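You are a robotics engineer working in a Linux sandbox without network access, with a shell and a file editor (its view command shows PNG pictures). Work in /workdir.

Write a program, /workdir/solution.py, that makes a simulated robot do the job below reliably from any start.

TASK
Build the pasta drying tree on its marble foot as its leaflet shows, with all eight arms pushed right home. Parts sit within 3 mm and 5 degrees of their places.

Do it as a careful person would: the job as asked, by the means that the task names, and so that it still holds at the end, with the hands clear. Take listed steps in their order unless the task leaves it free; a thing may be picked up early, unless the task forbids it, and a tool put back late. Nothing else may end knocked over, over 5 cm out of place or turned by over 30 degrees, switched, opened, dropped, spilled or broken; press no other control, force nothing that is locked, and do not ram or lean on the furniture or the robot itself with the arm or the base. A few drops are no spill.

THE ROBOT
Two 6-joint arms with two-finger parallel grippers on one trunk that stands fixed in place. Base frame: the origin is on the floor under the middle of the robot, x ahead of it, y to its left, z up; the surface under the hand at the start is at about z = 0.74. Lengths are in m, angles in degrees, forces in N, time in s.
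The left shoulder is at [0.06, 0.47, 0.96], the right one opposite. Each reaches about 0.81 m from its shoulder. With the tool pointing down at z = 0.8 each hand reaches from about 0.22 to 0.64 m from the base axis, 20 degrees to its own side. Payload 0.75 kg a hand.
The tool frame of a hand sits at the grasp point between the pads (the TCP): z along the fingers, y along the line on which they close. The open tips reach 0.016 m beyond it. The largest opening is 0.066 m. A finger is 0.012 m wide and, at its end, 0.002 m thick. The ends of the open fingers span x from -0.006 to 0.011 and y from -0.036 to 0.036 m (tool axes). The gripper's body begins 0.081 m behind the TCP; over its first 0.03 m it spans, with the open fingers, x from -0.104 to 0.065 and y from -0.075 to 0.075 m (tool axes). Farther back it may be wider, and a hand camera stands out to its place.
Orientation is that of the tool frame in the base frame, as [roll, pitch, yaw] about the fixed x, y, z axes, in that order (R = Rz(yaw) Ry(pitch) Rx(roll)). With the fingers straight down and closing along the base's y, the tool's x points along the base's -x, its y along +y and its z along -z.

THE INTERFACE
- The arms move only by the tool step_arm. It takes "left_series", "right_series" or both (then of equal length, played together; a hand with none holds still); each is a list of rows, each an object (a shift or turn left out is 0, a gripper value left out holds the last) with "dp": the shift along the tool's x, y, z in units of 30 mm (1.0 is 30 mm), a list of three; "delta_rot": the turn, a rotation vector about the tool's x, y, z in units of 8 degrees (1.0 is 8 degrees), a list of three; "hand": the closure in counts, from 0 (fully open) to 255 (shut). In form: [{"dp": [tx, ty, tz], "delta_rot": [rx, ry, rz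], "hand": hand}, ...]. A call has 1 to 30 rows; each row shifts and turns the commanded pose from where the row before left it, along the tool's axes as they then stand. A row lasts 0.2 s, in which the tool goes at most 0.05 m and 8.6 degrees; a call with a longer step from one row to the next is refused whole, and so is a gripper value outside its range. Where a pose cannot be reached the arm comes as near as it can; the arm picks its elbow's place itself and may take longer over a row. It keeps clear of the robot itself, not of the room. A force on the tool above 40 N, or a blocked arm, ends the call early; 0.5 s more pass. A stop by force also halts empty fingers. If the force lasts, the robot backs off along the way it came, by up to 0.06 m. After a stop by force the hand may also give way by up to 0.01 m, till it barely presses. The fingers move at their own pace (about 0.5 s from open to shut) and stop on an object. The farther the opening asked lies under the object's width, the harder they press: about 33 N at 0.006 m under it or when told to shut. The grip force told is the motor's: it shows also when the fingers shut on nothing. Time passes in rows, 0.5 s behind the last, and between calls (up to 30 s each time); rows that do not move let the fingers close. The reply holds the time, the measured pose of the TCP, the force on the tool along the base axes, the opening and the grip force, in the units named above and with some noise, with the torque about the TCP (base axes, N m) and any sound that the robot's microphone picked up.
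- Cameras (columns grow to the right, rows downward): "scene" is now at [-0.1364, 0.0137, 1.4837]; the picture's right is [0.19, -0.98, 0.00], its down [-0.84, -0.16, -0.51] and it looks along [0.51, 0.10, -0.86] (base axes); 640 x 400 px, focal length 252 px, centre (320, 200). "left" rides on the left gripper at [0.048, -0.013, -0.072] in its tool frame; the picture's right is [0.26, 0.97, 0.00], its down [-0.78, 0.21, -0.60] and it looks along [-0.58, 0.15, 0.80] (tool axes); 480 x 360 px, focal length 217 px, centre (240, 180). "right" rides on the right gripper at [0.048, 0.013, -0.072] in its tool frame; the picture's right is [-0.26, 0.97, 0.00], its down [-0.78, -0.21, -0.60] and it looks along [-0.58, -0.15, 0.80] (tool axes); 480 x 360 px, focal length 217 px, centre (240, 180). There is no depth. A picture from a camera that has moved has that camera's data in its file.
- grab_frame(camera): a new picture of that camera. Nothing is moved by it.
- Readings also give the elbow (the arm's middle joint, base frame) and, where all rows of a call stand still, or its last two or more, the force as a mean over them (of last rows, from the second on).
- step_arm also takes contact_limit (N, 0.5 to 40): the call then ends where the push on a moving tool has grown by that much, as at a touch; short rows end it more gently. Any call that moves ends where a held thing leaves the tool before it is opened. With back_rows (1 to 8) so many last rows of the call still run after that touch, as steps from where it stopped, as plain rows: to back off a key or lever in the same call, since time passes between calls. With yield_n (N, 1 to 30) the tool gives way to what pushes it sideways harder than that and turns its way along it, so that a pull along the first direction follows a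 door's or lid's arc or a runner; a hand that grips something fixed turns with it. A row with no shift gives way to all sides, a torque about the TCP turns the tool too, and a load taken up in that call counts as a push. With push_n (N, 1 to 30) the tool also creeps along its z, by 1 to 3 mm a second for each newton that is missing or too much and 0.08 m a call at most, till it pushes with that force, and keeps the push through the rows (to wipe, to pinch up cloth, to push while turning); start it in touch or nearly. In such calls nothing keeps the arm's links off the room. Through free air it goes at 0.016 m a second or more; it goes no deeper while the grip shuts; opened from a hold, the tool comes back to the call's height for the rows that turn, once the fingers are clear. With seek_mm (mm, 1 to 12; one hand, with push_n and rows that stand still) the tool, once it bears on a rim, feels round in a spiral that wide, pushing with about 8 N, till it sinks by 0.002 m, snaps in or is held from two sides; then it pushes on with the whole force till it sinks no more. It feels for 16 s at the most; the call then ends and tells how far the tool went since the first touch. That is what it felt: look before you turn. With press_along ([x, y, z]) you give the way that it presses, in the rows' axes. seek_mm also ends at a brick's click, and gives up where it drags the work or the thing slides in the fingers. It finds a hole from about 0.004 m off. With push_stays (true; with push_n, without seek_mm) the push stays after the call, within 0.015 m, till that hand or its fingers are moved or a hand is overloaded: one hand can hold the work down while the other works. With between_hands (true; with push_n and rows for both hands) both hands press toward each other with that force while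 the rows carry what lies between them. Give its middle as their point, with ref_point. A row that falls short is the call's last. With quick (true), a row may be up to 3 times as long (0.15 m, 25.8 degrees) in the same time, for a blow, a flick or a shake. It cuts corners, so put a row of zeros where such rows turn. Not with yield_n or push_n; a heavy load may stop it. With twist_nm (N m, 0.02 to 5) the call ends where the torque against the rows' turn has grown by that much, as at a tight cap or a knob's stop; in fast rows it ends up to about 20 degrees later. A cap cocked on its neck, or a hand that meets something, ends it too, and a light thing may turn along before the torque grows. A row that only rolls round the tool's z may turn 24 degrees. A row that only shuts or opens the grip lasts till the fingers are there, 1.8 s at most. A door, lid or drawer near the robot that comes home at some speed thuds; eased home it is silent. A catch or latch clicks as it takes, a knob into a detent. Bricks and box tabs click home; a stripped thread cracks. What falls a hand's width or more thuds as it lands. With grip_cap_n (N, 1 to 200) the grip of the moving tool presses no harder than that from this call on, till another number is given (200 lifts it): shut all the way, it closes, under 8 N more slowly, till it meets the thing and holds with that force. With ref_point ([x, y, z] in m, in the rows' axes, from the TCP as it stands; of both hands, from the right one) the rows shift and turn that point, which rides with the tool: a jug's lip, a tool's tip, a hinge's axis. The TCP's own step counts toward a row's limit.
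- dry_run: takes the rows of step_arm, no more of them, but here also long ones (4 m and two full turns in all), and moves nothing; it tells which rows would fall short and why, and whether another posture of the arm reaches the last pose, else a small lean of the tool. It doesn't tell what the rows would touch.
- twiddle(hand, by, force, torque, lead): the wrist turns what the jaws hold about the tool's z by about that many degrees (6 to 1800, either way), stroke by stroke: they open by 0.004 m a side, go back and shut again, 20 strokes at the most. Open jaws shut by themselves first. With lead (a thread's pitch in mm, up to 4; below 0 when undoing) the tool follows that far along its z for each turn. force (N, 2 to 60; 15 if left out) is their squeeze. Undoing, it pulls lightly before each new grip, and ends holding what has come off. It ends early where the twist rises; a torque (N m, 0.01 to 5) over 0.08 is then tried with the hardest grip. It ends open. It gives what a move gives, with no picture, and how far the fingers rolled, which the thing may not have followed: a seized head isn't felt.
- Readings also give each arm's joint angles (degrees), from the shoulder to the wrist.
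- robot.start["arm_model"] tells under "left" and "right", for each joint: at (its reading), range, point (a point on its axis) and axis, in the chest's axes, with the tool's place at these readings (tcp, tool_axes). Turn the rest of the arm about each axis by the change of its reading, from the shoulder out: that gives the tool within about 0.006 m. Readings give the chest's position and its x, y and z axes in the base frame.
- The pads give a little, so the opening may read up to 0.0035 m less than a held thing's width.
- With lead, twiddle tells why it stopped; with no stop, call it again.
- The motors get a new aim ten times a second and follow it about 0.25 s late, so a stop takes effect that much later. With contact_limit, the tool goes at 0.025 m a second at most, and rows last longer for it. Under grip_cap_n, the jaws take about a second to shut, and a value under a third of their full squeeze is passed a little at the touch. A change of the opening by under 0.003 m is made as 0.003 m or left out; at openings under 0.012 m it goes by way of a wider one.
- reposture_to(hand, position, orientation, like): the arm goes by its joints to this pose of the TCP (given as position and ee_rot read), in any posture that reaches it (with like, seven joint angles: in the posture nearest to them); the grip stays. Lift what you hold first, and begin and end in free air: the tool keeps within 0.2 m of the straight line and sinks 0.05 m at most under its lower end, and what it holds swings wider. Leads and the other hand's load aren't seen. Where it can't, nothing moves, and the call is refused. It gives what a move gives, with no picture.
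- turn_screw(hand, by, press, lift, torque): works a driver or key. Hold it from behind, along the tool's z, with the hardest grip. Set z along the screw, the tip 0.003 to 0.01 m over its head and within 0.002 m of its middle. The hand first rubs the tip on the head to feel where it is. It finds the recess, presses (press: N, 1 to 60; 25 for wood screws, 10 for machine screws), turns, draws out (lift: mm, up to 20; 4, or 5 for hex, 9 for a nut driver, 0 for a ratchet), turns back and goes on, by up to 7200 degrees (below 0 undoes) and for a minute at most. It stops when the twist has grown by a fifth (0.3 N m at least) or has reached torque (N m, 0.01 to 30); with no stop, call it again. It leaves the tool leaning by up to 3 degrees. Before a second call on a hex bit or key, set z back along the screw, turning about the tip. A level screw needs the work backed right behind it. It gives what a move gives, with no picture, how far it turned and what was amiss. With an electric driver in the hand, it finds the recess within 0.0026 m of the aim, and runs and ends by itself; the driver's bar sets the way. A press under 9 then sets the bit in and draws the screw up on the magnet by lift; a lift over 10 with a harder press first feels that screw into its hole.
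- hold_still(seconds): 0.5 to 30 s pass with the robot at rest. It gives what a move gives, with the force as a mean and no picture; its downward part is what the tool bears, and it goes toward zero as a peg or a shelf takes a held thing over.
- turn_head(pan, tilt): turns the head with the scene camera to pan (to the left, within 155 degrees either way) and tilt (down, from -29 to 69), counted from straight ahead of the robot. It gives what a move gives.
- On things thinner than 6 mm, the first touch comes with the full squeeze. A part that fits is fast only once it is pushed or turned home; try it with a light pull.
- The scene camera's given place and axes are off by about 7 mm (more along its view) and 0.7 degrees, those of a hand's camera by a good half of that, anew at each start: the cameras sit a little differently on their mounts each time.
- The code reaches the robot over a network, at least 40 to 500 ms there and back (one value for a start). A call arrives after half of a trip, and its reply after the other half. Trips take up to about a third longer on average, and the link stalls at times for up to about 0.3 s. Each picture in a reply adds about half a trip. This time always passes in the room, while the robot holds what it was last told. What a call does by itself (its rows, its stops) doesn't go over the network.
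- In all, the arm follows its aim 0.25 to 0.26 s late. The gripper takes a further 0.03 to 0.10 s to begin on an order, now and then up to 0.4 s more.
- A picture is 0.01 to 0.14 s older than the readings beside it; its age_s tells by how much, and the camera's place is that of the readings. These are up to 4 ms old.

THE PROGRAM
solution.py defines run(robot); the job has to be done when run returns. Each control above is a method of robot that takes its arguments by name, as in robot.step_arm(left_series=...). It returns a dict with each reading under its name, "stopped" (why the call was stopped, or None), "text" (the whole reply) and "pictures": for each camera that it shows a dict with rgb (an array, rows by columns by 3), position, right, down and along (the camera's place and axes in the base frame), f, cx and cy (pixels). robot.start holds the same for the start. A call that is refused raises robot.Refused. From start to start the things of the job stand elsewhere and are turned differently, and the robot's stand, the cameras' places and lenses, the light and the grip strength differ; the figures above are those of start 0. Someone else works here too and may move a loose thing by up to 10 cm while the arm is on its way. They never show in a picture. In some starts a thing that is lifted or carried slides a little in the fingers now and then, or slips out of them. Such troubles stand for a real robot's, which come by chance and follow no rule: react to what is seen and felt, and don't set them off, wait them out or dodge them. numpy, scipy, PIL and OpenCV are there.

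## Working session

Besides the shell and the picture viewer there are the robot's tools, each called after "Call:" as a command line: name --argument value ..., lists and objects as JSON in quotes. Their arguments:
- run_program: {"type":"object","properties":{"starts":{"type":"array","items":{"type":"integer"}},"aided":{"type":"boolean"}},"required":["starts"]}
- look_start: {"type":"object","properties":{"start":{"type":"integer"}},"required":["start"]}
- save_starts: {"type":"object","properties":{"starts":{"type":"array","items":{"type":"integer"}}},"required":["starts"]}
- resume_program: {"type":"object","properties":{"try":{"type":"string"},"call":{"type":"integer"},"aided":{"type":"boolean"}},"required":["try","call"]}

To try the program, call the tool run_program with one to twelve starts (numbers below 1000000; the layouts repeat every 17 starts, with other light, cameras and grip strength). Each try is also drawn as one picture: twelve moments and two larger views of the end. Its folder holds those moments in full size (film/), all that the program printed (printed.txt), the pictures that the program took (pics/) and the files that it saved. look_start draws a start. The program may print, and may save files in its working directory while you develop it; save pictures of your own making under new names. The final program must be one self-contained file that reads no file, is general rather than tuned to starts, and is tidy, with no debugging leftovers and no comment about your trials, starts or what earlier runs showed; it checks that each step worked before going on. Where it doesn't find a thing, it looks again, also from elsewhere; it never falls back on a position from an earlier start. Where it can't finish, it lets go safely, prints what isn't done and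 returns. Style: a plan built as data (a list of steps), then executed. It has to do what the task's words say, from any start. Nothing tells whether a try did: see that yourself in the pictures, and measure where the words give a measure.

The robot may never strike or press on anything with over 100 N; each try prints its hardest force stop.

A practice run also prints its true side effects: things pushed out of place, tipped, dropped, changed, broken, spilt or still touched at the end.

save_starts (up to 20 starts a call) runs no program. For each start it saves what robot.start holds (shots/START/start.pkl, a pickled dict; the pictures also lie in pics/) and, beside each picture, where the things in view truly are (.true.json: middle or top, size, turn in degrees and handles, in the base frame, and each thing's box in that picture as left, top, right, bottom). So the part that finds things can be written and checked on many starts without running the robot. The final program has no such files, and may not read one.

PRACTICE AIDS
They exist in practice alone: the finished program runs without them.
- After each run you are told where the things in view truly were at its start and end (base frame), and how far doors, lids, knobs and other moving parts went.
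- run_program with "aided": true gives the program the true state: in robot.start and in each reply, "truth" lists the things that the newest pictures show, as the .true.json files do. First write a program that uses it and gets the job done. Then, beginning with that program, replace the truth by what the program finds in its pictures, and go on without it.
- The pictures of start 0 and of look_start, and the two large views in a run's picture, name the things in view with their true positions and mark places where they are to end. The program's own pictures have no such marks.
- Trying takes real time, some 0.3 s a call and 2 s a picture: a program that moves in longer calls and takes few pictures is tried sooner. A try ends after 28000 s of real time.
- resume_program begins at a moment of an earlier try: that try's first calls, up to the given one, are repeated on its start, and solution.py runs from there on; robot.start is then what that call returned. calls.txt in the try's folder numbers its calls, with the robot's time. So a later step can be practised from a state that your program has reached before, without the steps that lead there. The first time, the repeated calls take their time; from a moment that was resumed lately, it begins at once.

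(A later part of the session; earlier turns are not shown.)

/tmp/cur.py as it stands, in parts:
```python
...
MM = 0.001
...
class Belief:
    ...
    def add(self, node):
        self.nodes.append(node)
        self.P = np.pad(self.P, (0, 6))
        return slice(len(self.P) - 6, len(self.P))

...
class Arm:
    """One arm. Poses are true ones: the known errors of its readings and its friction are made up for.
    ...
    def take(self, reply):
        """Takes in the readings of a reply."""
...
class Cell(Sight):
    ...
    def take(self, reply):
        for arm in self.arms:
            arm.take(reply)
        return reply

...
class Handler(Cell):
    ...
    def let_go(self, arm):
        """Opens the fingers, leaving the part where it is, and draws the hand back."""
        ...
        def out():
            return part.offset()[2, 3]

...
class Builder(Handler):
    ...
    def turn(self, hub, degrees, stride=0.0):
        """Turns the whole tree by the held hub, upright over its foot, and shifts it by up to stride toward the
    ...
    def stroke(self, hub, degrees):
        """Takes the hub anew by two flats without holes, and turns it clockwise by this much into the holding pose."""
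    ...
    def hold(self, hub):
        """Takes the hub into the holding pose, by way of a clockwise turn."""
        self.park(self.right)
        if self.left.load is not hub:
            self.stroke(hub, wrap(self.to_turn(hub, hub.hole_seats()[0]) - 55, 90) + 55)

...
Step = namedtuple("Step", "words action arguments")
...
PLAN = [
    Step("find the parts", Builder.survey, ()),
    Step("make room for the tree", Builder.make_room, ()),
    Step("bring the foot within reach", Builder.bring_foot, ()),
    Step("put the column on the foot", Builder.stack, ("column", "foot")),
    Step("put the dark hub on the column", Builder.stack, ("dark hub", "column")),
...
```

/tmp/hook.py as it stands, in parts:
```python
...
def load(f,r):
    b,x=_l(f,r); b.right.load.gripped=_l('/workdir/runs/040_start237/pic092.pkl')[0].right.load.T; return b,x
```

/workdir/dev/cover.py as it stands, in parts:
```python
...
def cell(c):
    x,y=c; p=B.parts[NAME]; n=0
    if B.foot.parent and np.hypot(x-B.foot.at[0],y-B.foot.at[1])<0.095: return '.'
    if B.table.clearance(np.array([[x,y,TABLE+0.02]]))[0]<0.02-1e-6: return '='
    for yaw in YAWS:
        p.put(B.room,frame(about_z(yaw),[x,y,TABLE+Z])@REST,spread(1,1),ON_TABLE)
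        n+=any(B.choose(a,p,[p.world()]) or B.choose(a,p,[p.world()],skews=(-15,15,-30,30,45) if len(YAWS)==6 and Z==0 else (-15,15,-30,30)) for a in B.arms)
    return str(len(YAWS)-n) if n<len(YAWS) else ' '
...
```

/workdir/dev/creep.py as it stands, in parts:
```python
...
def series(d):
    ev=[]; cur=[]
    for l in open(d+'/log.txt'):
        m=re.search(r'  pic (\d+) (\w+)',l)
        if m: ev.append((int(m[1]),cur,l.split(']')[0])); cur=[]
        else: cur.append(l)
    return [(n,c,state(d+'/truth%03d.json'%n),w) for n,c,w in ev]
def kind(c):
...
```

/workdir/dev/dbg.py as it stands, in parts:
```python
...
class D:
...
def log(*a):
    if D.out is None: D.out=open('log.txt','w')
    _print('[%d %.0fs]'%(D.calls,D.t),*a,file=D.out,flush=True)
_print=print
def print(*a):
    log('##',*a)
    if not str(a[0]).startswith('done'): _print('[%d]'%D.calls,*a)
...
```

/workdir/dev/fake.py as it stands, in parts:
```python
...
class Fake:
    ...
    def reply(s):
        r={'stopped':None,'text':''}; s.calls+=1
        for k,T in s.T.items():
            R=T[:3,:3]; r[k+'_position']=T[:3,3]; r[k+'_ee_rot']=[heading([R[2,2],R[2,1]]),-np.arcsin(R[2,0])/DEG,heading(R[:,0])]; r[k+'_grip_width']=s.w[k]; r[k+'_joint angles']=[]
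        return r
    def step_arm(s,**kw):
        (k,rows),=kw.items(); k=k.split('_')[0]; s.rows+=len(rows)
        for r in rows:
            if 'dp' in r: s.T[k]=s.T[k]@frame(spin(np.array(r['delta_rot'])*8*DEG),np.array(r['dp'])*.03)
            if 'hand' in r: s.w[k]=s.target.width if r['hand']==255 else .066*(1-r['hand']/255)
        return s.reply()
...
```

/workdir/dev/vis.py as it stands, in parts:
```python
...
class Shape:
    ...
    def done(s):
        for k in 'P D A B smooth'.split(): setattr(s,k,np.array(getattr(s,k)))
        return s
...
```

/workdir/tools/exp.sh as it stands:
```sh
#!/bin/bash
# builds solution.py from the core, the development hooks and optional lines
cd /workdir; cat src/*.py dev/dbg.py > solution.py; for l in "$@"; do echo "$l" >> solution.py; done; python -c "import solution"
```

```bash
cd /workdir && cat > dev/twist.py <<'EOF'
import re,sys,glob,os,json,numpy as np
def wrap(a,p=90): return (a+p/2)%p-p/2
R=[]
for f in sorted(glob.glob('runs/*/log.txt')):
    n=int(os.path.basename(os.path.dirname(f))[:3])
    if not int(sys.argv[1])<=n<=int(sys.argv[2]): continue
    L=open(f).read().split('\n')
    i=[k for k,l in enumerate(L) if 'done: square up the tree under the teal' in l]
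    if not i: continue
    i=i[0]; j=max(k for k in range(i) if 'PROUD arm' in L[k])
    e=[l for l in L[i:] if 'PROUD finial' in l]
    a=[l for l in L[j:i] if ' truth ' in l]
    if not e or not a: continue
    Y=[np.array([int(x) for x in re.findall(r' y(-?\d+) t',l)][:5]) for l in (L[j],a[-1],e[-1])]
    if any(len(y)<5 for y in Y): continue
    z=int(re.findall(r'teal hub \[\d+, -?\d+, (\d+)',L[j])[0])
    t=re.findall(r'TURNED (-?\d+) (-?[\d.]+)','\n'.join(L[j:i]))
    R.append([wrap(y[4]-y[0]) for y in Y]+[wrap(Y[1][0]-Y[0][0]),wrap(Y[1][4]-Y[0][4]),z-997])
    print(f[5:-8],*[wrap(y-y[0]).astype(int)[1:] for y in Y],'foot',R[-1][3],'hub',R[-1][4],'z',z-997,[x[1] for x in t])
R=np.array(R); print(R.mean(0).round(2),R.std(0).round(2)); print(np.corrcoef(R.T).round(2))
EOF
python dev/twist.py 37 54
```

```text
037_start203 [-2 -4 -6 -8] [-1 -1 -1 -2] [-1  0 -1 -1] foot 0.0 hub 6.0 z 1 ['10.0', '-4.3']
037_start204 [-1 -4 -7 -8] [-1 -1 -2 -2] [-1 -1 -2 -3] foot 0.0 hub 6.0 z 1 ['10.0', '-4.1']
037_start205 [-2 -4 -6 -8] [-1 -1 -1 -2] [-1 -1 -1 -1] foot 0.0 hub 6.0 z 4 ['9.9', '-4.3']
037_start206 [-2 -4 -8 -9] [-1 -1 -3 -3] [-1 -1 -2 -2] foot 0.0 hub 6.0 z 1 ['9.8', '-4.2']
037_start207 [-1 -3 -6 -7] [-1  1  0  0] [0 1 0 0] foot 0.0 hub 7.0 z 3 ['10.4', '-3.9']
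037_start208 [-1 -3 -6 -7] [ 0  0 -1 -1] [ 0  0  0 -1] foot 0.0 hub 6.0 z 1 ['9.9', '-4.0']
037_start209 [-1 -4 -6 -8] [ 0  0 -1 -1] [ 0  0 -1 -1] foot 0.0 hub 7.0 z 1 ['9.7', '-4.0']
037_start211 [-2 -4 -7 -8] [-1 -3 -3 -3] [-1 -2 -2 -2] foot 0.0 hub 5.0 z 6 ['8.7', '-5.4']
038_start212 [-1 -3 -5 -7] [0 0 0 0] [0 1 1 1] foot 0.0 hub 7.0 z 2 ['10.4', '-4.0']
038_start213 [-1 -3 -6 -8] [ 0 -1 -2 -3] [ 0  0 -1 -2] foot 0.0 hub 5.0 z 1 ['9.5', '-4.8']
038_start215 [-1 -3 -5 -6] [ 0 -1 -2 -2] [ 0  0  0 -1] foot 0.0 hub 4.0 z 4 ['9.0', '-4.8']
038_start216 [-1 -3 -5 -7] [0 1 0 0] [0 1 0 0] foot 0.0 hub 7.0 z 2 ['10.1', '-3.9']
038_start217 [-2 -4 -7 -9] [-1 -1 -2 -2] [ 0 -1 -2 -2] foot 0.0 hub 7.0 z 1 ['10.0', '-3.8']
038_start220 [-2 -4 -6 -8] [-1  0 -2 -2] [-1  0 -1 -1] foot 0.0 hub 6.0 z 2 ['9.9', '-3.8']
038_start221 [-1 -3 -6 -8] [ 0 -1 -2 -3] [ 0 -1 -2 -2] foot 0.0 hub 5.0 z 1 ['9.6', '-4.5']
038_start222 [-1 -3 -6 -7] [ 0 -1 -1  0] [ 0 -1 -1 -1] foot 0.0 hub 7.0 z 5 ['9.4', '-4.6']
038_start227 [-2 -4 -8 -9] [-1 -3 -4 -5] [-1 -2 -4 -5] foot 0.0 hub 4.0 z 6 ['9.3', '-4.9']
040_start228 [ -2  -5  -8 -10] [-1 -2 -3 -4] [-1 -2 -3 -4] foot 0.0 hub 6.0 z 1 ['9.9', '-4.1']
040_start229 [-1 -3 -6 -8] [-1 -1 -2 -2] [-1  0 -1 -1] foot 0.0 hub 6.0 z 2 ['9.8', '-4.0']
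040_start230 [-1 -3 -5 -6] [0 1 1 1] [0 1 1 1] foot 0.0 hub 7.0 z 1 ['10.9', '-3.7']
040_start231 [-1 -3 -5 -7] [0 2 2 2] [1 2 2 3] foot 0.0 hub 9.0 z 2 ['10.9', '-3.8']
040_start232 [-2 -4 -6 -8] [-1 -1 -1 -2] [-1 -1 -1 -2] foot 0.0 hub 6.0 z 3 ['9.6', '-4.4']
040_start233 [-1 -4 -6 -8] [ 0  0 -1 -1] [0 0 0 0] foot 0.0 hub 7.0 z 1 ['10.2', '-3.9']
040_start234 [-2 -4 -8 -9] [-1 -2 -3 -3] [-1 -1 -2 -2] foot 0.0 hub 6.0 z 1 ['10.2', '-4.0']
040_start236 [-1 -3 -6 -7] [-1 -1 -1 -2] [ 0  0 -1 -1] foot 0.0 hub 5.0 z 3 ['10.1', '-4.4']
040_start238 [-1 -3 -5 -7] [ 0  0  0 -1] [0 0 0 0] foot 0.0 hub 6.0 z 1 ['10.1', '-4.0']
040_start253 [-1 -3 -6 -8] [ 0  0 -1 -2] [ 0  0 -1 -2] foot 0.0 hub 6.0 z 1 ['9.8', '-4.2']
046_start239 [-1 -3 -6 -7] [-1  0  0 -1] [-1  0  0  0] foot 0.0 hub 6.0 z 1 ['10.3', '-3.8']
046_start240 [-1 -4 -6 -8] [1 1 0 1] [1 1 1 1] foot 0.0 hub 9.0 z 1 ['10.7', '-3.1']
046_start241 [-1 -3 -6 -7] [-1 -1 -1 -2] [-1 -1 -1 -2] foot 0.0 hub 5.0 z 2 ['9.7', '-4.1']
046_start242 [-1 -4 -6 -8] [-1  0 -1 -1] [-1  0  0  0] foot 0.0 hub 7.0 z 2 ['10.6', '-3.6']
046_start243 [-1 -3 -5 -7] [ 0  0 -1 -1] [ 0  0 -1  0] foot 0.0 hub 6.0 z 1 ['9.7', '-4.3']
046_start244 [ -2  -5  -8 -10] [ 0 -2 -3 -5] [ 0 -1 -3 -4] foot 0.0 hub 5.0 z 1 ['9.4', '-4.4']
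046_start245 [-2 -4 -7 -9] [-1 -2 -3 -3] [ 0 -1 -3 -3] foot 0.0 hub 6.0 z 1 ['9.9', '-4.4']
046_start246 [-1 -4 -6 -8] [-1 -1 -1 -1] [ 0  0 -1 -1] foot 0.0 hub 7.0 z 1 ['10.1', '-3.8']
046_start247 [-2 -4 -7 -8] [-1 -3 -4 -4] [-1 -2 -3 -4] foot 0.0 hub 4.0 z 3 ['9.1', '-5.0']
046_start248 [-1 -3 -4 -5] [0 2 2 1] [0 1 1 1] foot 0.0 hub 6.0 z 1 ['10.2', '-4.0']
046_start249 [-1 -3 -5 -7] [ 0  0  0 -1] [ 0  1  0 -1] foot 0.0 hub 6.0 z 1 ['10.0', '-4.2']
046_start250 [-1 -3 -6 -7] [ 0 -1 -1 -2] [ 0  0 -1 -2] foot 0.0 hub 5.0 z 2 ['9.6', '-4.5']
048_start1002 [-1 -3 -5 -7] [ 0  0  0 -1] [ 0  0  0 -1] foot 0.0 hub 6.0 z 2 ['9.7', '-4.0']
048_start1008 [-1 -3 -6 -8] [ 0 -1 -2 -2] [ 0 -1 -2 -2] foot 0.0 hub 6.0 z 1 ['9.7', '-4.2']
052_start260 [-1 -3 -5 -7] [ 0  0 -1  0] [0 0 0 1] foot 0.0 hub 7.0 z 1 ['10.0', '-3.9']
052_start261 [-2 -5 -8 -9] [-1 -2 -4 -4] [-1 -2 -3 -3] foot 0.0 hub 5.0 z 4 ['9.3', '-4.4']
052_start262 [-2 -5 -8 -9] [-1 -2 -4 -5] [-1 -2 -3 -5] foot 0.0 hub 4.0 z 1 ['10.0', '-4.5']
052_start263 [ 0 -2 -5 -6] [ 0  0 -1 -2] [ 0  0 -1 -1] foot 0.0 hub 4.0 z 1 ['9.5', '-4.6']
052_start264 [-1 -3 -5 -7] [ 0  0  0 -1] [ 0  0  0 -1] foot 0.0 hub 6.0 z 3 ['9.6', '-4.4']
052_start265 [ 0 -3 -5 -6] [ 0  0 -1 -2] [ 0  0 -1 -2] foot 0.0 hub 4.0 z 1 ['9.8', '-3.9']
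052_start266 [-1 -3 -6 -7] [ 0  1 -1 -2] [ 0  1  0 -2] foot 0.0 hub 5.0 z 4 ['9.9', '-3.9']
052_start267 [-2 -4 -6 -8] [-1 -1 -1 -1] [-1 -1 -1 -1] foot 0.0 hub 7.0 z 2 ['10.2', '-4.0']
052_start268 [-2 -4 -8 -9] [-1 -1 -2 -3] [-1 -1 -2 -3] foot 0.0 hub 6.0 z 3 ['10.0', '-3.8']
052_start270 [ 0 -2 -4 -5] [1 1 0 0] [1 1 0 0] foot 0.0 hub 5.0 z 2 ['9.7', '-4.5']
052_start271 [-1 -3 -6 -8] [-1 -2 -2 -2] [-1 -1 -1 -1] foot 0.0 hub 6.0 z 1 ['10.1', '-4.3']
054_start269 [-1 -3 -5 -6] [ 0  1  0 -1] [ 0  1  0 -1] foot 0.0 hub 5.0 z 4 ['9.9', '-4.6']
054_start272 [-1 -3 -6 -7] [ 0  0  0 -1] [ 0  0  0 -1] foot 0.0 hub 6.0 z 1 ['9.9', '-3.8']
054_start273 [-1 -3 -6 -7] [-1 -1 -2 -2] [0 0 0 0] foot 0.0 hub 5.0 z 1 ['9.2', '-4.6']
054_start274 [-2 -4 -7 -9] [-1 -1 -3 -3] [-1 -1 -2 -3] foot 0.0 hub 6.0 z 3 ['9.8', '-4.1']
054_start275 [-1 -3 -5 -7] [0 1 1 0] [0 1 1 1] foot 0.0 hub 7.0 z 3 ['10.4', '-4.0']
054_start276 [-1 -3 -5 -7] [0 1 1 1] [0 1 1 1] foot 0.0 hub 8.0 z 4 ['10.1', '-3.7']
054_start277 [-1 -3 -6 -8] [ 0 -1 -2 -3] [ 0 -1 -2 -2] foot 0.0 hub 5.0 z 1 ['9.2', '-4.4']
054_start278 [-2 -5 -8 -9] [-1 -2 -3 -4] [-1 -2 -3 -3] foot 0.0 hub 5.0 z 1 ['9.7', '-4.1']
054_start279 [-1 -3 -6 -7] [0 1 0 0] [0 1 1 1] foot 0.0 hub 7.0 z 4 ['11.0', '-3.4']
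054_start280 [-2 -3 -5 -6] [-1  0  0  0] [-1  0  0 -1] foot 0.0 hub 6.0 z 2 ['10.1', '-4.0']
054_start281 [-1 -3 -6 -8] [ 0  0 -1 -1] [ 0  0 -1 -1] foot 0.0 hub 7.0 z 1 ['9.6', '-4.1']
054_start282 [-2 -4 -7 -8] [-1 -1 -3 -4] [-1 -1 -3 -3] foot 0.0 hub 4.0 z 1 ['9.7', '-4.5']
[-7.59 -1.67 -1.25  0.    5.92  1.98] [1.06 1.54 1.55 0.   1.11 1.32]
[[ 1.    0.7   0.64   nan  0.01  0.07]
 [ 0.7   1.    0.92   nan  0.73 -0.03]
 [ 0.64  0.92  1.     nan  0.67 -0.07]
 [  nan   nan   nan   nan   nan   nan]
 [ 0.01  0.73  0.67   nan  1.   -0.11]
 [ 0.07 -0.03 -0.07   nan -0.11  1.  ]]
numpy/lib/_function_base_impl.py:3065: RuntimeWarning: invalid value encountered in divide
  c /= stddev[:, None]
numpy/lib/_function_base_impl.py:3066: RuntimeWarning: invalid value encountered in divide
  c /= stddev[None, :]
```

```bash
cd /workdir && cat > dev/creep2.py <<'EOF'
import sys; sys.path.insert(0,'dev')
from creep import *
def hubs(f):
    if not os.path.exists(f): return None
    T={x['name']:x for x in json.load(open(f))}
    return T
rows=[]
for f in sorted(glob.glob('runs/*/log.txt')):
    d=os.path.dirname(f); n=int(os.path.basename(d)[:3])
    if not int(sys.argv[1])<=n<=int(sys.argv[2]): continue
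    ser=series(d); done=set(); last={}; lastT=None
    for n,c,st,w in ser:
        k=kind(c); T=hubs(d+'/truth%03d.json'%n)
        for key,v in st.items():
            if key in done and key in last and key[0] in lastT and 'marble foot' in T and 'marble foot' in lastT:
                a,b=lastT[key[0]],T[key[0]]; z0=0.921 if key[0]=='dark hub' else 0.997
                lean=np.hypot(*(np.array(a['centre'])-lastT['marble foot']['centre'])[:2])*1000
                rows.append((k,v-last[key],(a['centre'][2]-z0)*1000,(b['centre'][2]-z0)*1000,lean,lastT['marble foot']['tilt'],d,w))
            if key not in done and 'PRESSED arm' in ''.join(c): done.add(key)
        last,lastT=st,T
for kk in ('travelL','square'):
    print(kk)
    r=np.array([x[1:6] for x in rows if x[0]==kk]); drop=np.round(r[:,1]-r[:,2])
    for z in np.unique(drop): m=drop==z; print('  drop',z,m.sum(),r[m,0].mean().round(3),'+-',(r[m,0].std()/m.sum()**.5).round(3))
    for lo,hi in ((0,.5),(.5,1.5),(1.5,2.5),(2.5,3.5),(3.5,20)): m=(r[:,3]>=lo)&(r[:,3]<hi); print('  lean',lo,m.sum(),r[m,0].mean().round(3),'+-',(r[m,0].std()/m.sum()**.5).round(3))
r=np.array([x[1:6] for x in rows if x[0]=='grasp+bigturn']); z=np.round(r[:,2])
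for q in np.unique(z): m=z==q; print('  turn lift',q,m.sum(),r[m,0].mean().round(3),'+-',(r[m,0].std()/m.sum()**.5).round(3))
for x in sorted(rows,key=lambda x:-x[1])[:15]: print(x[0],np.round(x[1:6],1),x[6:])
EOF
python dev/creep2.py 37 54
```

```text
travelL
  drop 0.0 3537 0.0 +- 0.001
  drop 1.0 1278 0.026 +- 0.016
  drop 2.0 248 0.075 +- 0.04
  drop 3.0 95 0.177 +- 0.057
  drop 4.0 33 0.096 +- 0.135
  drop 5.0 4 -0.265 +- 0.054
  drop 6.0 9 0.317 +- 0.083
  drop 7.0 2 0.224 +- 0.158
  lean 0 2149 0.003 +- 0.004
  lean 0.5 2492 0.013 +- 0.007
  lean 1.5 403 0.074 +- 0.031
  lean 2.5 115 0.025 +- 0.055
  lean 3.5 47 0.088 +- 0.115
square
  drop 0.0 12 -0.195 +- 0.149
  drop 1.0 536 0.025 +- 0.026
  drop 2.0 148 0.05 +- 0.045
  drop 3.0 52 0.066 +- 0.08
  drop 4.0 48 0.108 +- 0.098
  drop 6.0 8 0.038 +- 0.195
  lean 0 104 0.056 +- 0.057
  lean 0.5 384 0.01 +- 0.029
  lean 1.5 184 0.07 +- 0.048
  lean 2.5 104 0.073 +- 0.054
  lean 3.5 28 -0.089 +- 0.117
  turn lift 0.0 60 0.019 +- 0.064
  turn lift 1.0 1779 0.036 +- 0.014
  turn lift 2.0 54 0.01 +- 0.084
  turn lift 3.0 8 0.128 +- 0.264
  turn lift 4.0 10 0.084 +- 0.153
  turn lift 5.0 8 -0.01 +- 0.129
  turn lift 6.0 1 -0.447 +- 0.0
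travelL [3.  4.  0.  6.1 0. ] ('runs/037_start211', '[562 1179s')
grasp+bigturn [2.1 0.  1.  0.  0. ] ('runs/054_start272', '[255 569s')
travelL [2.  1.  0.  2.2 0. ] ('runs/054_start275', '[422 936s')
square [1.9 5.  1.  1.  0. ] ('runs/038_start222', '[629 1300s')
square [1.9 1.  0.  1.  0. ] ('runs/046_start249', '[529 1035s')
travelL [1.8 1.  0.  2.2 0. ] ('runs/040_start228', '[472 1073s')
grasp+bigturn [1.8 0.  2.  0.  0. ] ('runs/037_start204', '[459 905s')
grasp+bigturn [1.8 0.  1.  0.  0. ] ('runs/037_start203', '[272 588s')
square [1.8 1.  0.  2.  0. ] ('runs/054_start277', '[348 704s')
square [1.8 2.  0.  2.2 0. ] ('runs/040_start236', '[338 768s')
square [1.8 2.  0.  2.  0. ] ('runs/054_start278', '[286 579s')
grasp+bigturn [1.7 0.  1.  0.  0. ] ('runs/040_start233', '[628 1504s')
pushL [1.6 0.  0.  1.4 0. ] ('runs/054_start269', '[755 1407s')
rockL [1.6 0.  1.  0.  0. ] ('runs/040_start234', '[599 1428s')
grasp+bigturn [1.6 0.  1.  0.  0. ] ('runs/040_start236', '[259 596s')
```

```bash
cd /workdir && cat > dev/creep3.py <<'EOF'
import sys; sys.path.insert(0,'dev')
from creep import *
for f in sorted(glob.glob('runs/*/log.txt')):
    d=os.path.dirname(f); n=int(os.path.basename(d)[:3])
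    if not int(sys.argv[1])<=n<=int(sys.argv[2]): continue
    ser=series(d)
    H=defaultdict(list); done=set()
    for n,c,st,w in ser:
        k=kind(c)
        for key,v in st.items():
            if key not in done and 'PRESSED arm' in ''.join(c): done.add(key)
            if key in done: H[key].append((k,v))
    for key,h in H.items():
        if np.mean([v for _,v in h[-12:]])>float(sys.argv[3]):
            segs=[[]]; names=['']
            for k,v in h:
                if k in('grasp+bigturn','square') or k=='travelL' and names[-1] in ('T','') : segs.append([]); names.append({'g':'T','s':'S','t':'L'}[k[0]])
                segs[-1].append(v)
            print(d[5:],key,' '.join('%s%.1f'%(a,np.mean(list(set(np.round(s,2))))) for a,s in zip(names,segs) if s))
EOF
python dev/creep3.py 37 54 1.2
```

```text
037_start203 ('dark hub', 3) 0.2 L1.0 T1.5 L1.6 T1.7 S1.8 T1.9 L1.9 T1.3 L1.8 T1.5 L1.8 T2.1 S1.9
037_start207 ('dark hub', 3) 0.6 L0.4 T0.8 L0.6 T0.6 S0.6 T0.7 L1.2 T0.8 L1.8 T1.4 L1.8 T1.1 S1.4
037_start208 ('dark hub', 3) -0.6 L0.8 T-0.1 L0.2 T0.5 S0.3 T0.9 L0.8 T1.1 L0.8 T0.8 L0.8 T1.3 S1.4
037_start211 ('teal hub', 4) 0.5 L0.1 T-0.2 L2.9 T3.1 S2.7
038_start217 ('dark hub', 5) -0.6 L-0.6 T0.8 L1.1 T0.8 S1.2 T1.5 L0.9 T1.3 L1.8 T1.3 L1.2 T1.2 S1.6
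038_start219 ('dark hub', 1) 0.1 L0.1 T0.4 S0.3 T0.6 L0.0 T0.3 L0.8 T0.5 L-0.2 T1.6 L2.5
038_start219 ('dark hub', 5) -0.8 S-0.1 T0.6 L0.1 T0.3 L-0.2 T-0.1 L0.8 T0.5 L1.0
038_start219 ('teal hub', 2) 0.5 L0.1 T0.4 L0.4 T-0.2 L1.6
038_start222 ('dark hub', 1) 0.4 L0.4 T0.5 L0.2 T0.8 L1.2 T0.9 S0.9 T0.8 L0.8 T1.5 L1.8 T1.1 L1.8 T1.5 S1.5
038_start227 ('teal hub', 0) 0.3 L0.1 T0.1 L0.6 T1.3 S1.1
040_start228 ('teal hub', 6) -0.5 L0.0 T0.2 L1.3 T1.4 S1.5
040_start253 ('dark hub', 7) -0.8 L-0.5 T-0.3 L0.4 T0.5 L1.5 T1.7 S1.8 T1.8 L2.1 T1.5 L0.8 T2.0 L2.0 T1.3 S1.9
052_start266 ('dark hub', 5) -0.2 L0.7 T0.7 L1.7 T1.4 L0.9 T1.3 S1.1 T1.6 L1.1 T1.5 L1.9 T1.2 L0.9 T1.2 S2.1
052_start271 ('dark hub', 5) 0.2 L0.8 T0.6 L1.4 T0.8 L1.3 T1.1 S0.9 T1.1 L0.8 T1.1 L1.1 T1.2 L1.5 T1.7 S1.4
054_start272 ('dark hub', 1) -0.8 L-0.2 T1.2 S0.7 T0.8 L0.8 T0.8 L0.8 T1.4 L1.9 T1.1 S1.4
054_start280 ('dark hub', 5) 0.1 L0.9 T0.8 S1.0 T1.5 L1.4 T1.1 L1.1 T1.0 L1.3 T1.7 S1.9
```

```bash
cd /workdir && ls runs/054_start280 | grep state | tail -5; cat > dev/e11.py <<'EOF'

def sums():
    t=D.reply.get('truth',D.truth); out=[]
    for lo in (True,False):
        a=np.array([x['centre'][:2] for x in t if x['name']=='drying arm' and x['centre'][2]>0.9 and (x['centre'][2]<0.96)==lo])
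        if len(a)==4:
            d=np.linalg.norm(a[:,None]-a,axis=2).max(1); out.append(d.sum()*500-4*81.2)
        else: out.append(np.nan)
    return np.array(out)
D.gentle=0
_grip=Arm.grip
def grip(s,width):
    if D.gentle and width==0:
        s.cell.take(s.robot.step_arm(**{s.side+'_series':[{'hand':255},{}]},grip_cap_n=D.gentle)); log('   gentle w %.1f f %.1f'%(s.width/MM,D.reply[s.side+'_grip_force']))
        s.cell.take(s.robot.step_arm(**{s.side+'_series':[{'hand':255},{},{}]},grip_cap_n=200)); log('   full w %.1f f %.1f'%(s.width/MM,D.reply[s.side+'_grip_force']))
    else: _grip(s,width)
Arm.grip=grip
def measure(b,hub,name):
    v=[]
    b.robot.grab_frame(camera='scene')
    for a in (-7,-7,-7,-7,-7,7,7,7,7,7):
        b.turn(hub,a); v.append(sums())
    _print(name,np.mean(v,0),'sum %.1f'%np.mean(v,0).sum(),D.calls)
def experiment(b,_):
    hub=b.parts['teal hub']; b.hold(hub)
    measure(b,hub,'start'); measure(b,hub,'nothing')
    for rep in range(2):
        for name,g in (('regrasp',0),('gentle',4)):
            D.gentle=g
            for k in range(12):
                b.let_go(b.left); b.stroke(hub,0); b.turn(hub,0)
            measure(b,hub,name)
        for k in range(6):
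            b.turn(hub,90); b.turn(hub,-90)
        measure(b,hub,'turns')
PLAN[-2]=Step('experiment',experiment,(0,)); D.stop_after=len(PLAN)-2
EOF
tools/exp.sh "$(cat dev/e11.py)" "D.resume='/workdir/runs/054_start280/state0582.pkl'"
```

```text
state0436.pkl
state0483.pkl
state0533.pkl
state0582.pkl
state0589.pkl
```

Call:
resume_program --try "054_start280" --call 582 --aided true

```text
start 280: the program ran to its end; ended at 1367 s after 18 calls; force stops 0; side effects: none; picture: runs/056_start280/film.png
truly, at the start (base frame, m): marble foot middle [0.385, -0.126, 0.76], turned -154.0 degrees; tall column middle [0.524, 0.3, 0.812], turned -17.0 degrees; dark hub middle [0.325, 0.267, 0.765], turned 166.0 degrees; short spacer middle [0.514, 0.115, 0.767], turned -25.0 degrees; teal hub middle [0.515, 0.028, 0.765], turned 176.0 degrees; ball finial middle [0.509, 0.225, 0.766], turned -60.0 degrees; drying arm middle [0.318, -0.359, 0.761], turned 0.0 degrees; drying arm middle [0.353, -0.36, 0.761], turned 0.0 degrees; drying arm middle [0.388, -0.361, 0.761], turned 0.0 degrees; drying arm middle [0.423, -0.361, 0.761], turned 0.0 degrees; drying arm middle [0.458, -0.362, 0.761], turned 0.0 degrees; drying arm middle [0.493, -0.363, 0.761], turned 0.0 degrees; drying arm middle [0.528, -0.363, 0.761], turned 0.0 degrees; drying arm middle [0.563, -0.364, 0.761], turned 0.0 degrees; arm rest middle [0.44, -0.362, 0.75], turned -91.0 degrees; leaflet middle [0.701, 0.16, 0.873], turned 90.0 degrees
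truly, at the end (base frame, m): marble foot middle [0.378, -0.033, 0.76], turned -69.0 degrees; tall column middle [0.378, -0.033, 0.838], turned 20.0 degrees; dark hub middle [0.378, -0.033, 0.921], turned -71.0 degrees; short spacer middle [0.378, -0.033, 0.959], turned 19.0 degrees; teal hub middle [0.378, -0.033, 0.997], turned -162.0 degrees; ball finial middle [0.509, 0.225, 0.766], turned -60.0 degrees; drying arm middle [0.452, -0.067, 0.919], turned 155.0 degrees; drying arm middle [0.412, 0.041, 0.919], turned -115.0 degrees; drying arm middle [0.303, 0.002, 0.919], turned -25.0 degrees; drying arm middle [0.344, -0.107, 0.919], turned 65.0 degrees; drying arm middle [0.405, -0.109, 0.995], turned 108.0 degrees; drying arm middle [0.455, -0.006, 0.995], turned -161.0 degrees; drying arm middle [0.355, 0.046, 0.995], turned -90.0 degrees; drying arm middle [0.3, -0.057, 0.995], turned 17.0 degrees; arm rest middle [0.439, -0.362, 0.75], turned -92.0 degrees
[588] trouble (experiment): the left arm can't reach a pose
[589] trouble (experiment): the left arm can't reach a pose
[590] trouble (experiment): the left arm can't reach a pose
[591] trouble (experiment): the left arm can't reach a pose
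[592] trouble (experiment): the left arm can't reach a pose
[593] trouble (experiment): the left arm can't reach a pose
[594] trouble (experiment): the left arm can't reach a pose
[595] trouble (experiment): the left arm can't reach a pose
[596] trouble (experiment): the left arm can't reach a pose
[597] trouble (experiment): the left arm can't reach a pose
[599] the left arm can't reach a pose
[600] not done: experiment
[600] calls 600 pics 0 cpu 1
```

```bash
cd /workdir && sed -i 's/(-7,-7,-7,-7,-7,7,7,7,7,7)/(7,7,7,7,7,-7,-7,-7,-7,-7)/' dev/e11.py && tools/exp.sh "$(cat dev/e11.py)" "D.resume='/workdir/runs/054_start280/state0582.pkl'" "MAXFAIL=1"
```

```text
(no output)
```

Call:
resume_program --try "054_start280" --call 582 --aided true

```text
start 280: the program ran to its end; ended at 1427 s after 32 calls; force stops 0; side effects: none; picture: runs/057_start280/film.png
truly, at the start (base frame, m): marble foot middle [0.385, -0.126, 0.76], turned -154.0 degrees; tall column middle [0.524, 0.3, 0.812], turned -17.0 degrees; dark hub middle [0.325, 0.267, 0.765], turned 166.0 degrees; short spacer middle [0.514, 0.115, 0.767], turned -25.0 degrees; teal hub middle [0.515, 0.028, 0.765], turned 176.0 degrees; ball finial middle [0.509, 0.225, 0.766], turned -60.0 degrees; drying arm middle [0.318, -0.359, 0.761], turned 0.0 degrees; drying arm middle [0.353, -0.36, 0.761], turned 0.0 degrees; drying arm middle [0.388, -0.361, 0.761], turned 0.0 degrees; drying arm middle [0.423, -0.361, 0.761], turned 0.0 degrees; drying arm middle [0.458, -0.362, 0.761], turned 0.0 degrees; drying arm middle [0.493, -0.363, 0.761], turned 0.0 degrees; drying arm middle [0.528, -0.363, 0.761], turned 0.0 degrees; drying arm middle [0.563, -0.364, 0.761], turned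 0.0 degrees; arm rest middle [0.44, -0.362, 0.75], turned -91.0 degrees; leaflet middle [0.701, 0.16, 0.873], turned 90.0 degrees
truly, at the end (base frame, m): marble foot middle [0.375, -0.04, 0.76], turned -48.0 degrees; tall column middle [0.375, -0.04, 0.838], turned 42.0 degrees; dark hub middle [0.375, -0.04, 0.921], turned -48.0 degrees; short spacer middle [0.375, -0.04, 0.959], turned 43.0 degrees; teal hub middle [0.375, -0.04, 0.997], turned -137.0 degrees; ball finial middle [0.509, 0.225, 0.766], turned -60.0 degrees; drying arm middle [0.457, -0.045, 0.919], turned 177.0 degrees; drying arm middle [0.38, 0.041, 0.919], turned -93.0 degrees; drying arm middle [0.293, -0.037, 0.919], turned -3.0 degrees; drying arm middle [0.372, -0.122, 0.919], turned 87.0 degrees; drying arm middle [0.431, -0.1, 0.995], turned 89.0 degrees; drying arm middle [0.434, 0.017, 0.995], turned -137.0 degrees; drying arm middle [0.319, 0.019, 0.995], turned -47.0 degrees; drying arm middle [0.317, -0.097, 0.995], turned 44.0 degrees; arm rest middle [0.439, -0.362, 0.75], turned -92.0 degrees
start [2.1 0.7] sum 2.8 594
nothing [1.6 0.5] sum 2.2 605
[613] trouble (experiment): the teal hub was not seen where it should be
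[614] not done: put the teal hub on the spacer
[614] calls 614 pics 3 cpu 2
```

```bash
cd /workdir && tail -22 runs/057_start280/log.txt | cut -c1-200; ls runs/057_start280 | grep fit
```

```text
[599 1382s]   TURNED 7 6.1 F [ 0.4 -1.6 -0.6] [368.4 -53.5 739.2]
[600 1385s]   TURNED 7 6.3 F [-4.6  9.3 -6.1] [365.8 -55.4 739.2]
[601 1388s]   TURNED -7 -7.4 F [ 5.8 -7.6  3. ] [365.6 -57.7 739.2]
[602 1391s]   TURNED -7 -6.2 F [ 5.6 -6.9  3.9] [364.9 -59.  739.2]
[603 1394s]   TURNED -7 -6.3 F [ 10.9 -13.5   5.3] [367.  -59.6 739.2]
[604 1397s]   TURNED -7 -6.2 F [ 8.7 -8.6  4.4] [369.2 -59.2 739.2]
[605 1400s]   TURNED -7 -5.8 F [ 14.3 -14.1   7.4] [372.  -59.2 739.2]
[608 1405s]    settle travel right [-2.4  2.9 -1.2 -0.1  0.1 -0.2]
[608 1405s]    settle travel left [-3.8 -3.5  5.6  4.9 -0.5  4.1]
[609 1405s]  pic 1 left
[609 1405s]      track teal hub NO 0.15/218 0.91/243 [373.5 -59.4 971.2]
[610 1413s]    settle travel left [-1.7 -4.3  1.1 -0.1  0.2 -0. ]
[611 1413s]  pic 2 left
[611 1413s]      track teal hub NO 0.35/210 0.88/218 [373.5 -59.4 971.2]
[612 1420s]    settle travel left [ 0.2 -2.1  1.6 -0.3  0.1  0.4]
[613 1420s]  pic 3 left
[613 1420s]      track teal hub NO 0.62/224 0.93/244 [373.5 -59.4 971.2]
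[613 1420s] ## trouble (experiment): the teal hub was not seen where it should be
[614 1426s]    settle travel left [ 0.6 -1.4  3.7 -0.1 -0.   0.3]
[614 1426s]    settle travel right [-2.3  2.9 -1.3 -0.   0.1 -0.2]
[614 1426s] ## not done: put the teal hub on the spacer
[614 1426s] ## calls 614 pics 3 cpu 2
fit001.jpg
fit002.jpg
fit003.jpg
```

```bash
cd /workdir && python - <<'EOF'
s=open('dev/e11.py').read()
s=s[:s.index('def measure')]+'''def cycle(b,hub,deg):
    b.let_go(b.left); b.stroke(hub,deg); b.robot.grab_frame(camera='scene') if deg or not D.seen else None; D.seen=1
    return sums().sum()
D.seen=0
def experiment(b,_):
    hub=b.parts['teal hub']; b.hold(hub)
    for rep in range(2):
        for name,g,deg in (('turn',0,90),('regrasp',0,0),('gentle turn',4,90),('gentle regrasp',4,0)):
            D.gentle=g; v=[]
            for k in range(12):
                b.let_go(b.left); b.stroke(hub,deg); b.robot.grab_frame(camera='scene'); v.append(sums().sum())
            _print(name,np.array(v),D.calls)
PLAN[-2]=Step('experiment',experiment,(0,)); D.stop_after=len(PLAN)-2
'''
open('dev/e11.py','w').write(s)
EOF
tools/exp.sh "$(cat dev/e11.py)" "D.resume='/workdir/runs/054_start280/state0582.pkl'" "MAXFAIL=1"
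```

```text
(no output)
```

Call:
resume_program --try "054_start280" --call 582 --aided true

```text
start 280: the program ran to its end; ended at 2018 s after 254 calls; force stops 0; side effects: none; picture: runs/058_start280/film.png
truly, at the start (base frame, m): marble foot middle [0.385, -0.126, 0.76], turned -154.0 degrees; tall column middle [0.524, 0.3, 0.812], turned -17.0 degrees; dark hub middle [0.325, 0.267, 0.765], turned 166.0 degrees; short spacer middle [0.514, 0.115, 0.767], turned -25.0 degrees; teal hub middle [0.515, 0.028, 0.765], turned 176.0 degrees; ball finial middle [0.509, 0.225, 0.766], turned -60.0 degrees; drying arm middle [0.318, -0.359, 0.761], turned 0.0 degrees; drying arm middle [0.353, -0.36, 0.761], turned 0.0 degrees; drying arm middle [0.388, -0.361, 0.761], turned 0.0 degrees; drying arm middle [0.423, -0.361, 0.761], turned 0.0 degrees; drying arm middle [0.458, -0.362, 0.761], turned 0.0 degrees; drying arm middle [0.493, -0.363, 0.761], turned 0.0 degrees; drying arm middle [0.528, -0.363, 0.761], turned 0.0 degrees; drying arm middle [0.563, -0.364, 0.761], turned 0.0 degrees; arm rest middle [0.44, -0.362, 0.75], turned -91.0 degrees; leaflet middle [0.701, 0.16, 0.873], turned 90.0 degrees
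truly, at the end (base frame, m): marble foot middle [0.37, -0.035, 0.76], turned -26.0 degrees; tall column middle [0.37, -0.035, 0.838], turned 64.0 degrees; dark hub middle [0.37, -0.035, 0.921], turned -25.0 degrees; short spacer middle [0.37, -0.035, 0.959], turned 66.0 degrees; teal hub middle [0.37, -0.035, 0.997], turned -112.0 degrees; ball finial middle [0.509, 0.225, 0.766], turned -60.0 degrees; drying arm middle [0.447, -0.009, 0.919], turned -161.0 degrees; drying arm middle [0.343, 0.042, 0.919], turned -71.0 degrees; drying arm middle [0.291, -0.063, 0.919], turned 19.0 degrees; drying arm middle [0.396, -0.112, 0.919], turned 109.0 degrees; drying arm middle [0.447, -0.065, 0.995], turned 158.0 degrees; drying arm middle [0.399, 0.041, 0.995], turned -112.0 degrees; drying arm middle [0.292, -0.004, 0.995], turned 60.0 degrees; drying arm middle [0.34, -0.112, 0.995], turned 68.0 degrees; arm rest middle [0.439, -0.362, 0.75], turned -92.0 degrees
turn [2.  1.6 2.8 2.  1.7 3.1 2.8 2.7 4.8 2.5 2.5 5.4] 796
[835] trouble (experiment): the left hand missed the teal hub
[836] not done: experiment
[836] calls 836 pics 29 cpu 19
```

```bash
cd /workdir && tail -32 runs/058_start280/log.txt | cut -c1-220
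```

```text
[800 1948s]    settle travel left [-1.1  2.5 -4.4 -0.2 -0.6  0.6]
[801 1948s]  pic 25 left
[801 1948s]      track teal hub OK 0.92/223 [ 0.1 -1.  -0.   0.2  0.3 10.9]
[801 1948s]      track spacer OK 0.44/34 0.93/67 [ 0.2  1.4  1.9 -1.1 -1.6  8.7]
[801 1948s]      truth foot [370, -35, 760] y-26 t0 | column [370, -35, 838] y64 t0 | dark hub [370, -35, 921] y-26 t0 | spacer [370, -36, 959] y64 t0 | teal hub [370, -36, 997] y-118 t0 | d22 | d21 | d19 | d21 | d22 | d
[805 1957s]    settle left 4 [-0.2  3.1 -6.6  0.1 -0.   0.6]
[807 1962s]   GRASPED left teal hub () w 56.7 tilt 41 [-3.7  0.  -2.3  0.1  0.4  0. ] q [-53.  23.  78. -26.  44.  45.]
[808 1962s]  pic 26 left
[808 1962s]      track teal hub OK 0.51/196 0.61/191 [-0.   2.1 -1.4  0.9  0.  -4.7]
[812 1970s]    settle travel right [-2.3  3.  -1.3 -0.1 -0.  -0.1]
[813 1972s]    settle travel left [ 0.2  1.5 -7.1  0.1  0.2  0.5]
[814 1972s]  pic 27 left
[814 1972s]      track teal hub OK 0.92/232 [ 1.4 -1.4 -1.7  1.   1.5 -6.1]
[814 1972s]      track spacer OK 0.67/66 0.88/67 [-0.9  1.5  2.2 -2.1 -0.2 -2.4]
[814 1972s]      truth foot [370, -35, 760] y-26 t0 | column [370, -35, 838] y63 t0 | dark hub [370, -35, 921] y-28 t0 | spacer [370, -35, 959] y60 t0 | teal hub [370, -35, 997] y-121 t0 | d22 | d21 | d19 | d21 | d22 | d
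[818 1981s]    settle left 4 [-1.2  1.5 -8.   0.5  0.5  0.4]
[820 1985s]   GRASPED left teal hub () w 55.6 tilt 41 [-7.6  0.1 -8.8  0.1 -0.4  0. ] q [-47.  34.  62. -37.  68.  73.]
[821 1985s]  pic 28 left
[821 1985s]      track teal hub NO 0.55/177 0.54/167 [366.8 -31.5 974. ]
[821 1985s]      track teal hub OK 0.59/170 0.64/166 [-1.9 -3.1 -1.2  2.5 -1.7  1.6]
[825 1994s]    settle travel right [-2.3  3.  -1.3 -0.1 -0.  -0.1]
[826 1996s]    settle travel left [-3.9  2.5 -4.  -0.1  0.   0.8]
[827 1996s]  pic 29 left
[827 1996s]      track teal hub OK 0.95/220 [ 2.  -0.6 -1.5  0.1  2.1  4.6]
[827 1996s]      track spacer OK 0.84/62 [-1.  -0.2 -0.1 -0.1  0.6  0.7]
[827 1996s]      truth foot [370, -35, 760] y-26 t0 | column [370, -35, 838] y64 t0 | dark hub [370, -35, 921] y-25 t0 | spacer [370, -35, 959] y66 t0 | teal hub [370, -35, 997] y-113 t0 | d22 | d21 | d19 | d22 | d21 | d
[831 2004s]    settle left 4 [-0.6  1.1 -5.9  0.3  0.1  0.1]
[835 2013s] ## trouble (experiment): the left hand missed the teal hub
[836 2018s]    settle travel left [-9.   2.3 -2.9  0.   1.1  0.8]
[836 2018s]    settle travel right [-2.3  3.  -1.3 -0.1 -0.  -0.1]
[836 2018s] ## not done: experiment
[836 2018s] ## calls 836 pics 29 cpu 19
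```

```bash
cd /workdir && grep -E "settle left|travel left|GRASPED|TURNED" runs/058_start280/log.txt | cut -c1-170
```

```text
[588 1355s]    settle travel left [-0.4 -2.1  2.6 -0.4  0.   0. ]
[593 1363s]    settle left 4 [-0.6 -0.6  0.8 -0.2  0.2  0.1]
[595 1367s]   GRASPED left teal hub () w 55.6 tilt 41 [ 3.6  0.1  1.1  0.1  0.5 -0.2] q [-71.  33.  60.  39.  66. -69.]
[598 1387s]   TURNED -94 -92.4 F [-4.7  6.4 -1.1] [370.4 -39.3 739.2]
[599 1389s]   TURNED 2 2.7 F [-11.3  12.1  -2.3] [370.4 -39.3 739.2]
[606 1405s]    settle travel left [-1.3 -1.3 -0.7  0.3  0.  -0.4]
[611 1414s]    settle left 4 [-1.1 -0.1  1.1  0.1  0.  -0.1]
[613 1418s]   GRASPED left teal hub () w 55.3 tilt 41 [ 1.   0.   2.5  0.1  0.2 -0.1] q [-71.  35.  57.  40.  70. -72.]
[616 1438s]   TURNED -94 -91.8 F [ 1.4 -0.6  0.5] [373.1 -38.7 739.2]
[617 1440s]   TURNED 2 3.0 F [-6.3  6.6  0.6] [373.1 -38.7 739.2]
[624 1456s]    settle travel left [-1.4 -0.2 -3.1  0.1  0.1 -0.1]
[629 1464s]    settle left 4 [-1.5 -1.1 -1.5  0.2 -0.  -0.1]
[631 1468s]   GRASPED left teal hub () w 56.0 tilt 40 [-0.5  0.   1.2  0.1  0.1 -0.1] q [-71.  35.  58.  40.  69. -72.]
[634 1488s]   TURNED -94 -92.5 F [-7.9  7.3 -0.2] [371.2 -38.  739.2]
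[635 1490s]   TURNED 2 2.9 F [ 5.7 -7.5  1.1] [371.2 -38.  739.2]
[642 1506s]    settle travel left [-1.3  0.9 -2.5 -0.   0.1 -0.2]
[647 1514s]    settle left 4 [-3.4 -1.4 -3.6  0.1  0.1 -0.2]
[649 1517s]   GRASPED left teal hub () w 56.3 tilt 40 [-1.1  0.   1.   0.  -0.  -0.1] q [-71.  34.  60.  40.  68. -71.]
[652 1537s]   TURNED -94 -92.1 F [ 9.  -9.1  3.3] [373.1 -39.3 739.2]
[653 1539s]   TURNED 2 2.9 F [ 3.7 -2.6  0.8] [373.1 -39.3 739.2]
[660 1556s]    settle travel left [-0.1 -2.8 -1.   0.2  0.4 -0. ]
[665 1564s]    settle left 4 [-0.7 -2.   3.3 -0.5 -0.1 -0.1]
[667 1568s]   GRASPED left teal hub () w 56.0 tilt 40 [ 2.9  0.1 -0.4  0.1  0.1 -0.1] q [-71.  36.  55.  40.  71. -72.]
[670 1588s]   TURNED -94 -91.9 F [ 9.9 -7.1  2.5] [373.3 -39.4 739.2]
[671 1590s]   TURNED 2 3.3 F [-11.4  12.8  -3. ] [373.3 -39.4 739.2]
[678 1606s]    settle travel left [ 0.5 -4.   3.7 -1.3  0.  -0.3]
[683 1614s]    settle left 4 [-0.  -1.5  4.7 -0.6 -0.2 -0.3]
[685 1618s]   GRASPED left teal hub () w 56.7 tilt 40 [ 1.2  0.   2.2 -0.  -0.1  0. ] q [-71.  35.  58.  40.  69. -71.]
[688 1638s]   TURNED -94 -91.7 F [ 15.1 -15.8   8.8] [371.4 -39.9 739.2]
[689 1640s]   TURNED 2 4.0 F [ 11.9 -13.    6. ] [371.4 -39.9 739.2]
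[696 1656s]    settle travel left [-2.6 -2.3  0.5 -0.4  0.3  0.2]
[701 1664s]    settle left 4 [-1.6 -0.8 -1.4 -0.1 -0.  -0.3]
[703 1668s]   GRASPED left teal hub () w 56.3 tilt 40 [ 0.1  0.   2.   0.1 -0.1 -0.1] q [-72.  37.  53.  40.  74. -74.]
[706 1688s]   TURNED -94 -91.7 F [-8.3  9.2 -1. ] [372.4 -38.  739.2]
[707 1690s]   TURNED 2 3.3 F [-2.4  1.2  0.4] [372.4 -38.  739.2]
[714 1706s]    settle travel left [-2.1  0.3 -6.   0.1  0.2 -0. ]
[719 1715s]    settle left 4 [-0.7 -0.5 -0.4 -0.2  0.1 -0.1]
[721 1719s]   GRASPED left teal hub () w 56.7 tilt 41 [-3.2 -0.  -2.1 -0.1 -0.   0.1] q [-72.  36.  56.  41.  72. -74.]
[724 1739s]   TURNED -94 -91.7 F [ 14.5 -14.5   6.5] [373.4 -39.8 739.2]
[725 1741s]   TURNED 2 3.7 F [-5.6  5.3 -0.6] [373.4 -39.8 739.2]
[732 1757s]    settle travel left [-1.6  0.1 -5.2  0.1  0.4  0.3]
[734 1760s]    settle left 1 [ 0.3 -0.9  0.  -0.4 -0.   0.5]
[736 1764s]   GRASPED left teal hub () w 56.3 tilt 41 [-0.9  0.  -1.2  0.   0.2 -0. ] q [-72.  39.  51.  42.  76. -76.]
[739 1784s]   TURNED -94 -91.9 F [ 4.1 -6.   0.7] [371.9 -39.2 739.3]
[740 1786s]   TURNED 2 3.5 F [ 7.1 -6.7  2.9] [371.9 -39.2 739.3]
[747 1802s]    settle travel left [-3.7 -1.8 -4.4  0.3  0.3  0.2]
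[752 1810s]    settle left 4 [-1.4  0.2  0.3  0.1  0.1  0.1]
[754 1814s]   GRASPED left teal hub () w 58.8 tilt 40 [ 0.1  0.  -0.7  0.   0.  -0. ] q [-71.  35.  57.  40.  69. -71.]
[757 1834s]   TURNED -94 -91.5 F [ 9.4 -8.3  2.8] [372.4 -39.2 739.3]
[758 1836s]   TURNED 2 3.4 F [-4.2  3.8  0.2] [372.4 -39.2 739.3]
[765 1853s]    settle travel left [-1.6 -0.4 -5.7  0.2  0.4  0.2]
[770 1862s]    settle left 4 [-0.1 -0.8 -0.6 -0.2 -0.   0.1]
[772 1866s]   GRASPED left teal hub () w 58.8 tilt 40 [ 0.3 -0.   3.  -0.   0.1  0. ] q [-71.  35.  57.  40.  70. -72.]
[775 1886s]   TURNED -94 -91.3 F [-7.6 10.9  0.2] [373.6 -37.5 739.3]
[776 1888s]   TURNED 2 3.4 F [ 0.6 -0.8 -0.7] [373.6 -37.5 739.3]
[783 1904s]    settle travel left [-1.6  1.7 -3.5  0.2  0.1 -0. ]
[788 1912s]    settle left 4 [-1.   0.6 -2.9  0.3  0.1  0. ]
[790 1916s]   GRASPED left teal hub () w 59.2 tilt 41 [-0.5  0.   0.5  0.1  0.3 -0.1] q [-71.  35.  57.  41.  71. -73.]
[793 1936s]   TURNED -94 -91.9 F [ 9.7 -8.1  4.8] [370.4 -37.1 739.3]
[794 1938s]   TURNED 2 3.5 F [-6.2  5.4  0. ] [370.4 -37.1 739.3]
[800 1948s]    settle travel left [-1.1  2.5 -4.4 -0.2 -0.6  0.6]
[805 1957s]    settle left 4 [-0.2  3.1 -6.6  0.1 -0.   0.6]
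[807 1962s]   GRASPED left teal hub () w 56.7 tilt 41 [-3.7  0.  -2.3  0.1  0.4  0. ] q [-53.  23.  78. -26.  44.  45.]
[813 1972s]    settle travel left [ 0.2  1.5 -7.1  0.1  0.2  0.5]
[818 1981s]    settle left 4 [-1.2  1.5 -8.   0.5  0.5  0.4]
[820 1985s]   GRASPED left teal hub () w 55.6 tilt 41 [-7.6  0.1 -8.8  0.1 -0.4  0. ] q [-47.  34.  62. -37.  68.  73.]
[826 1996s]    settle travel left [-3.9  2.5 -4.  -0.1  0.   0.8]
[831 2004s]    settle left 4 [-0.6  1.1 -5.9  0.3  0.1  0.1]
[836 2018s]    settle travel left [-9.   2.3 -2.9  0.   1.1  0.8]
```

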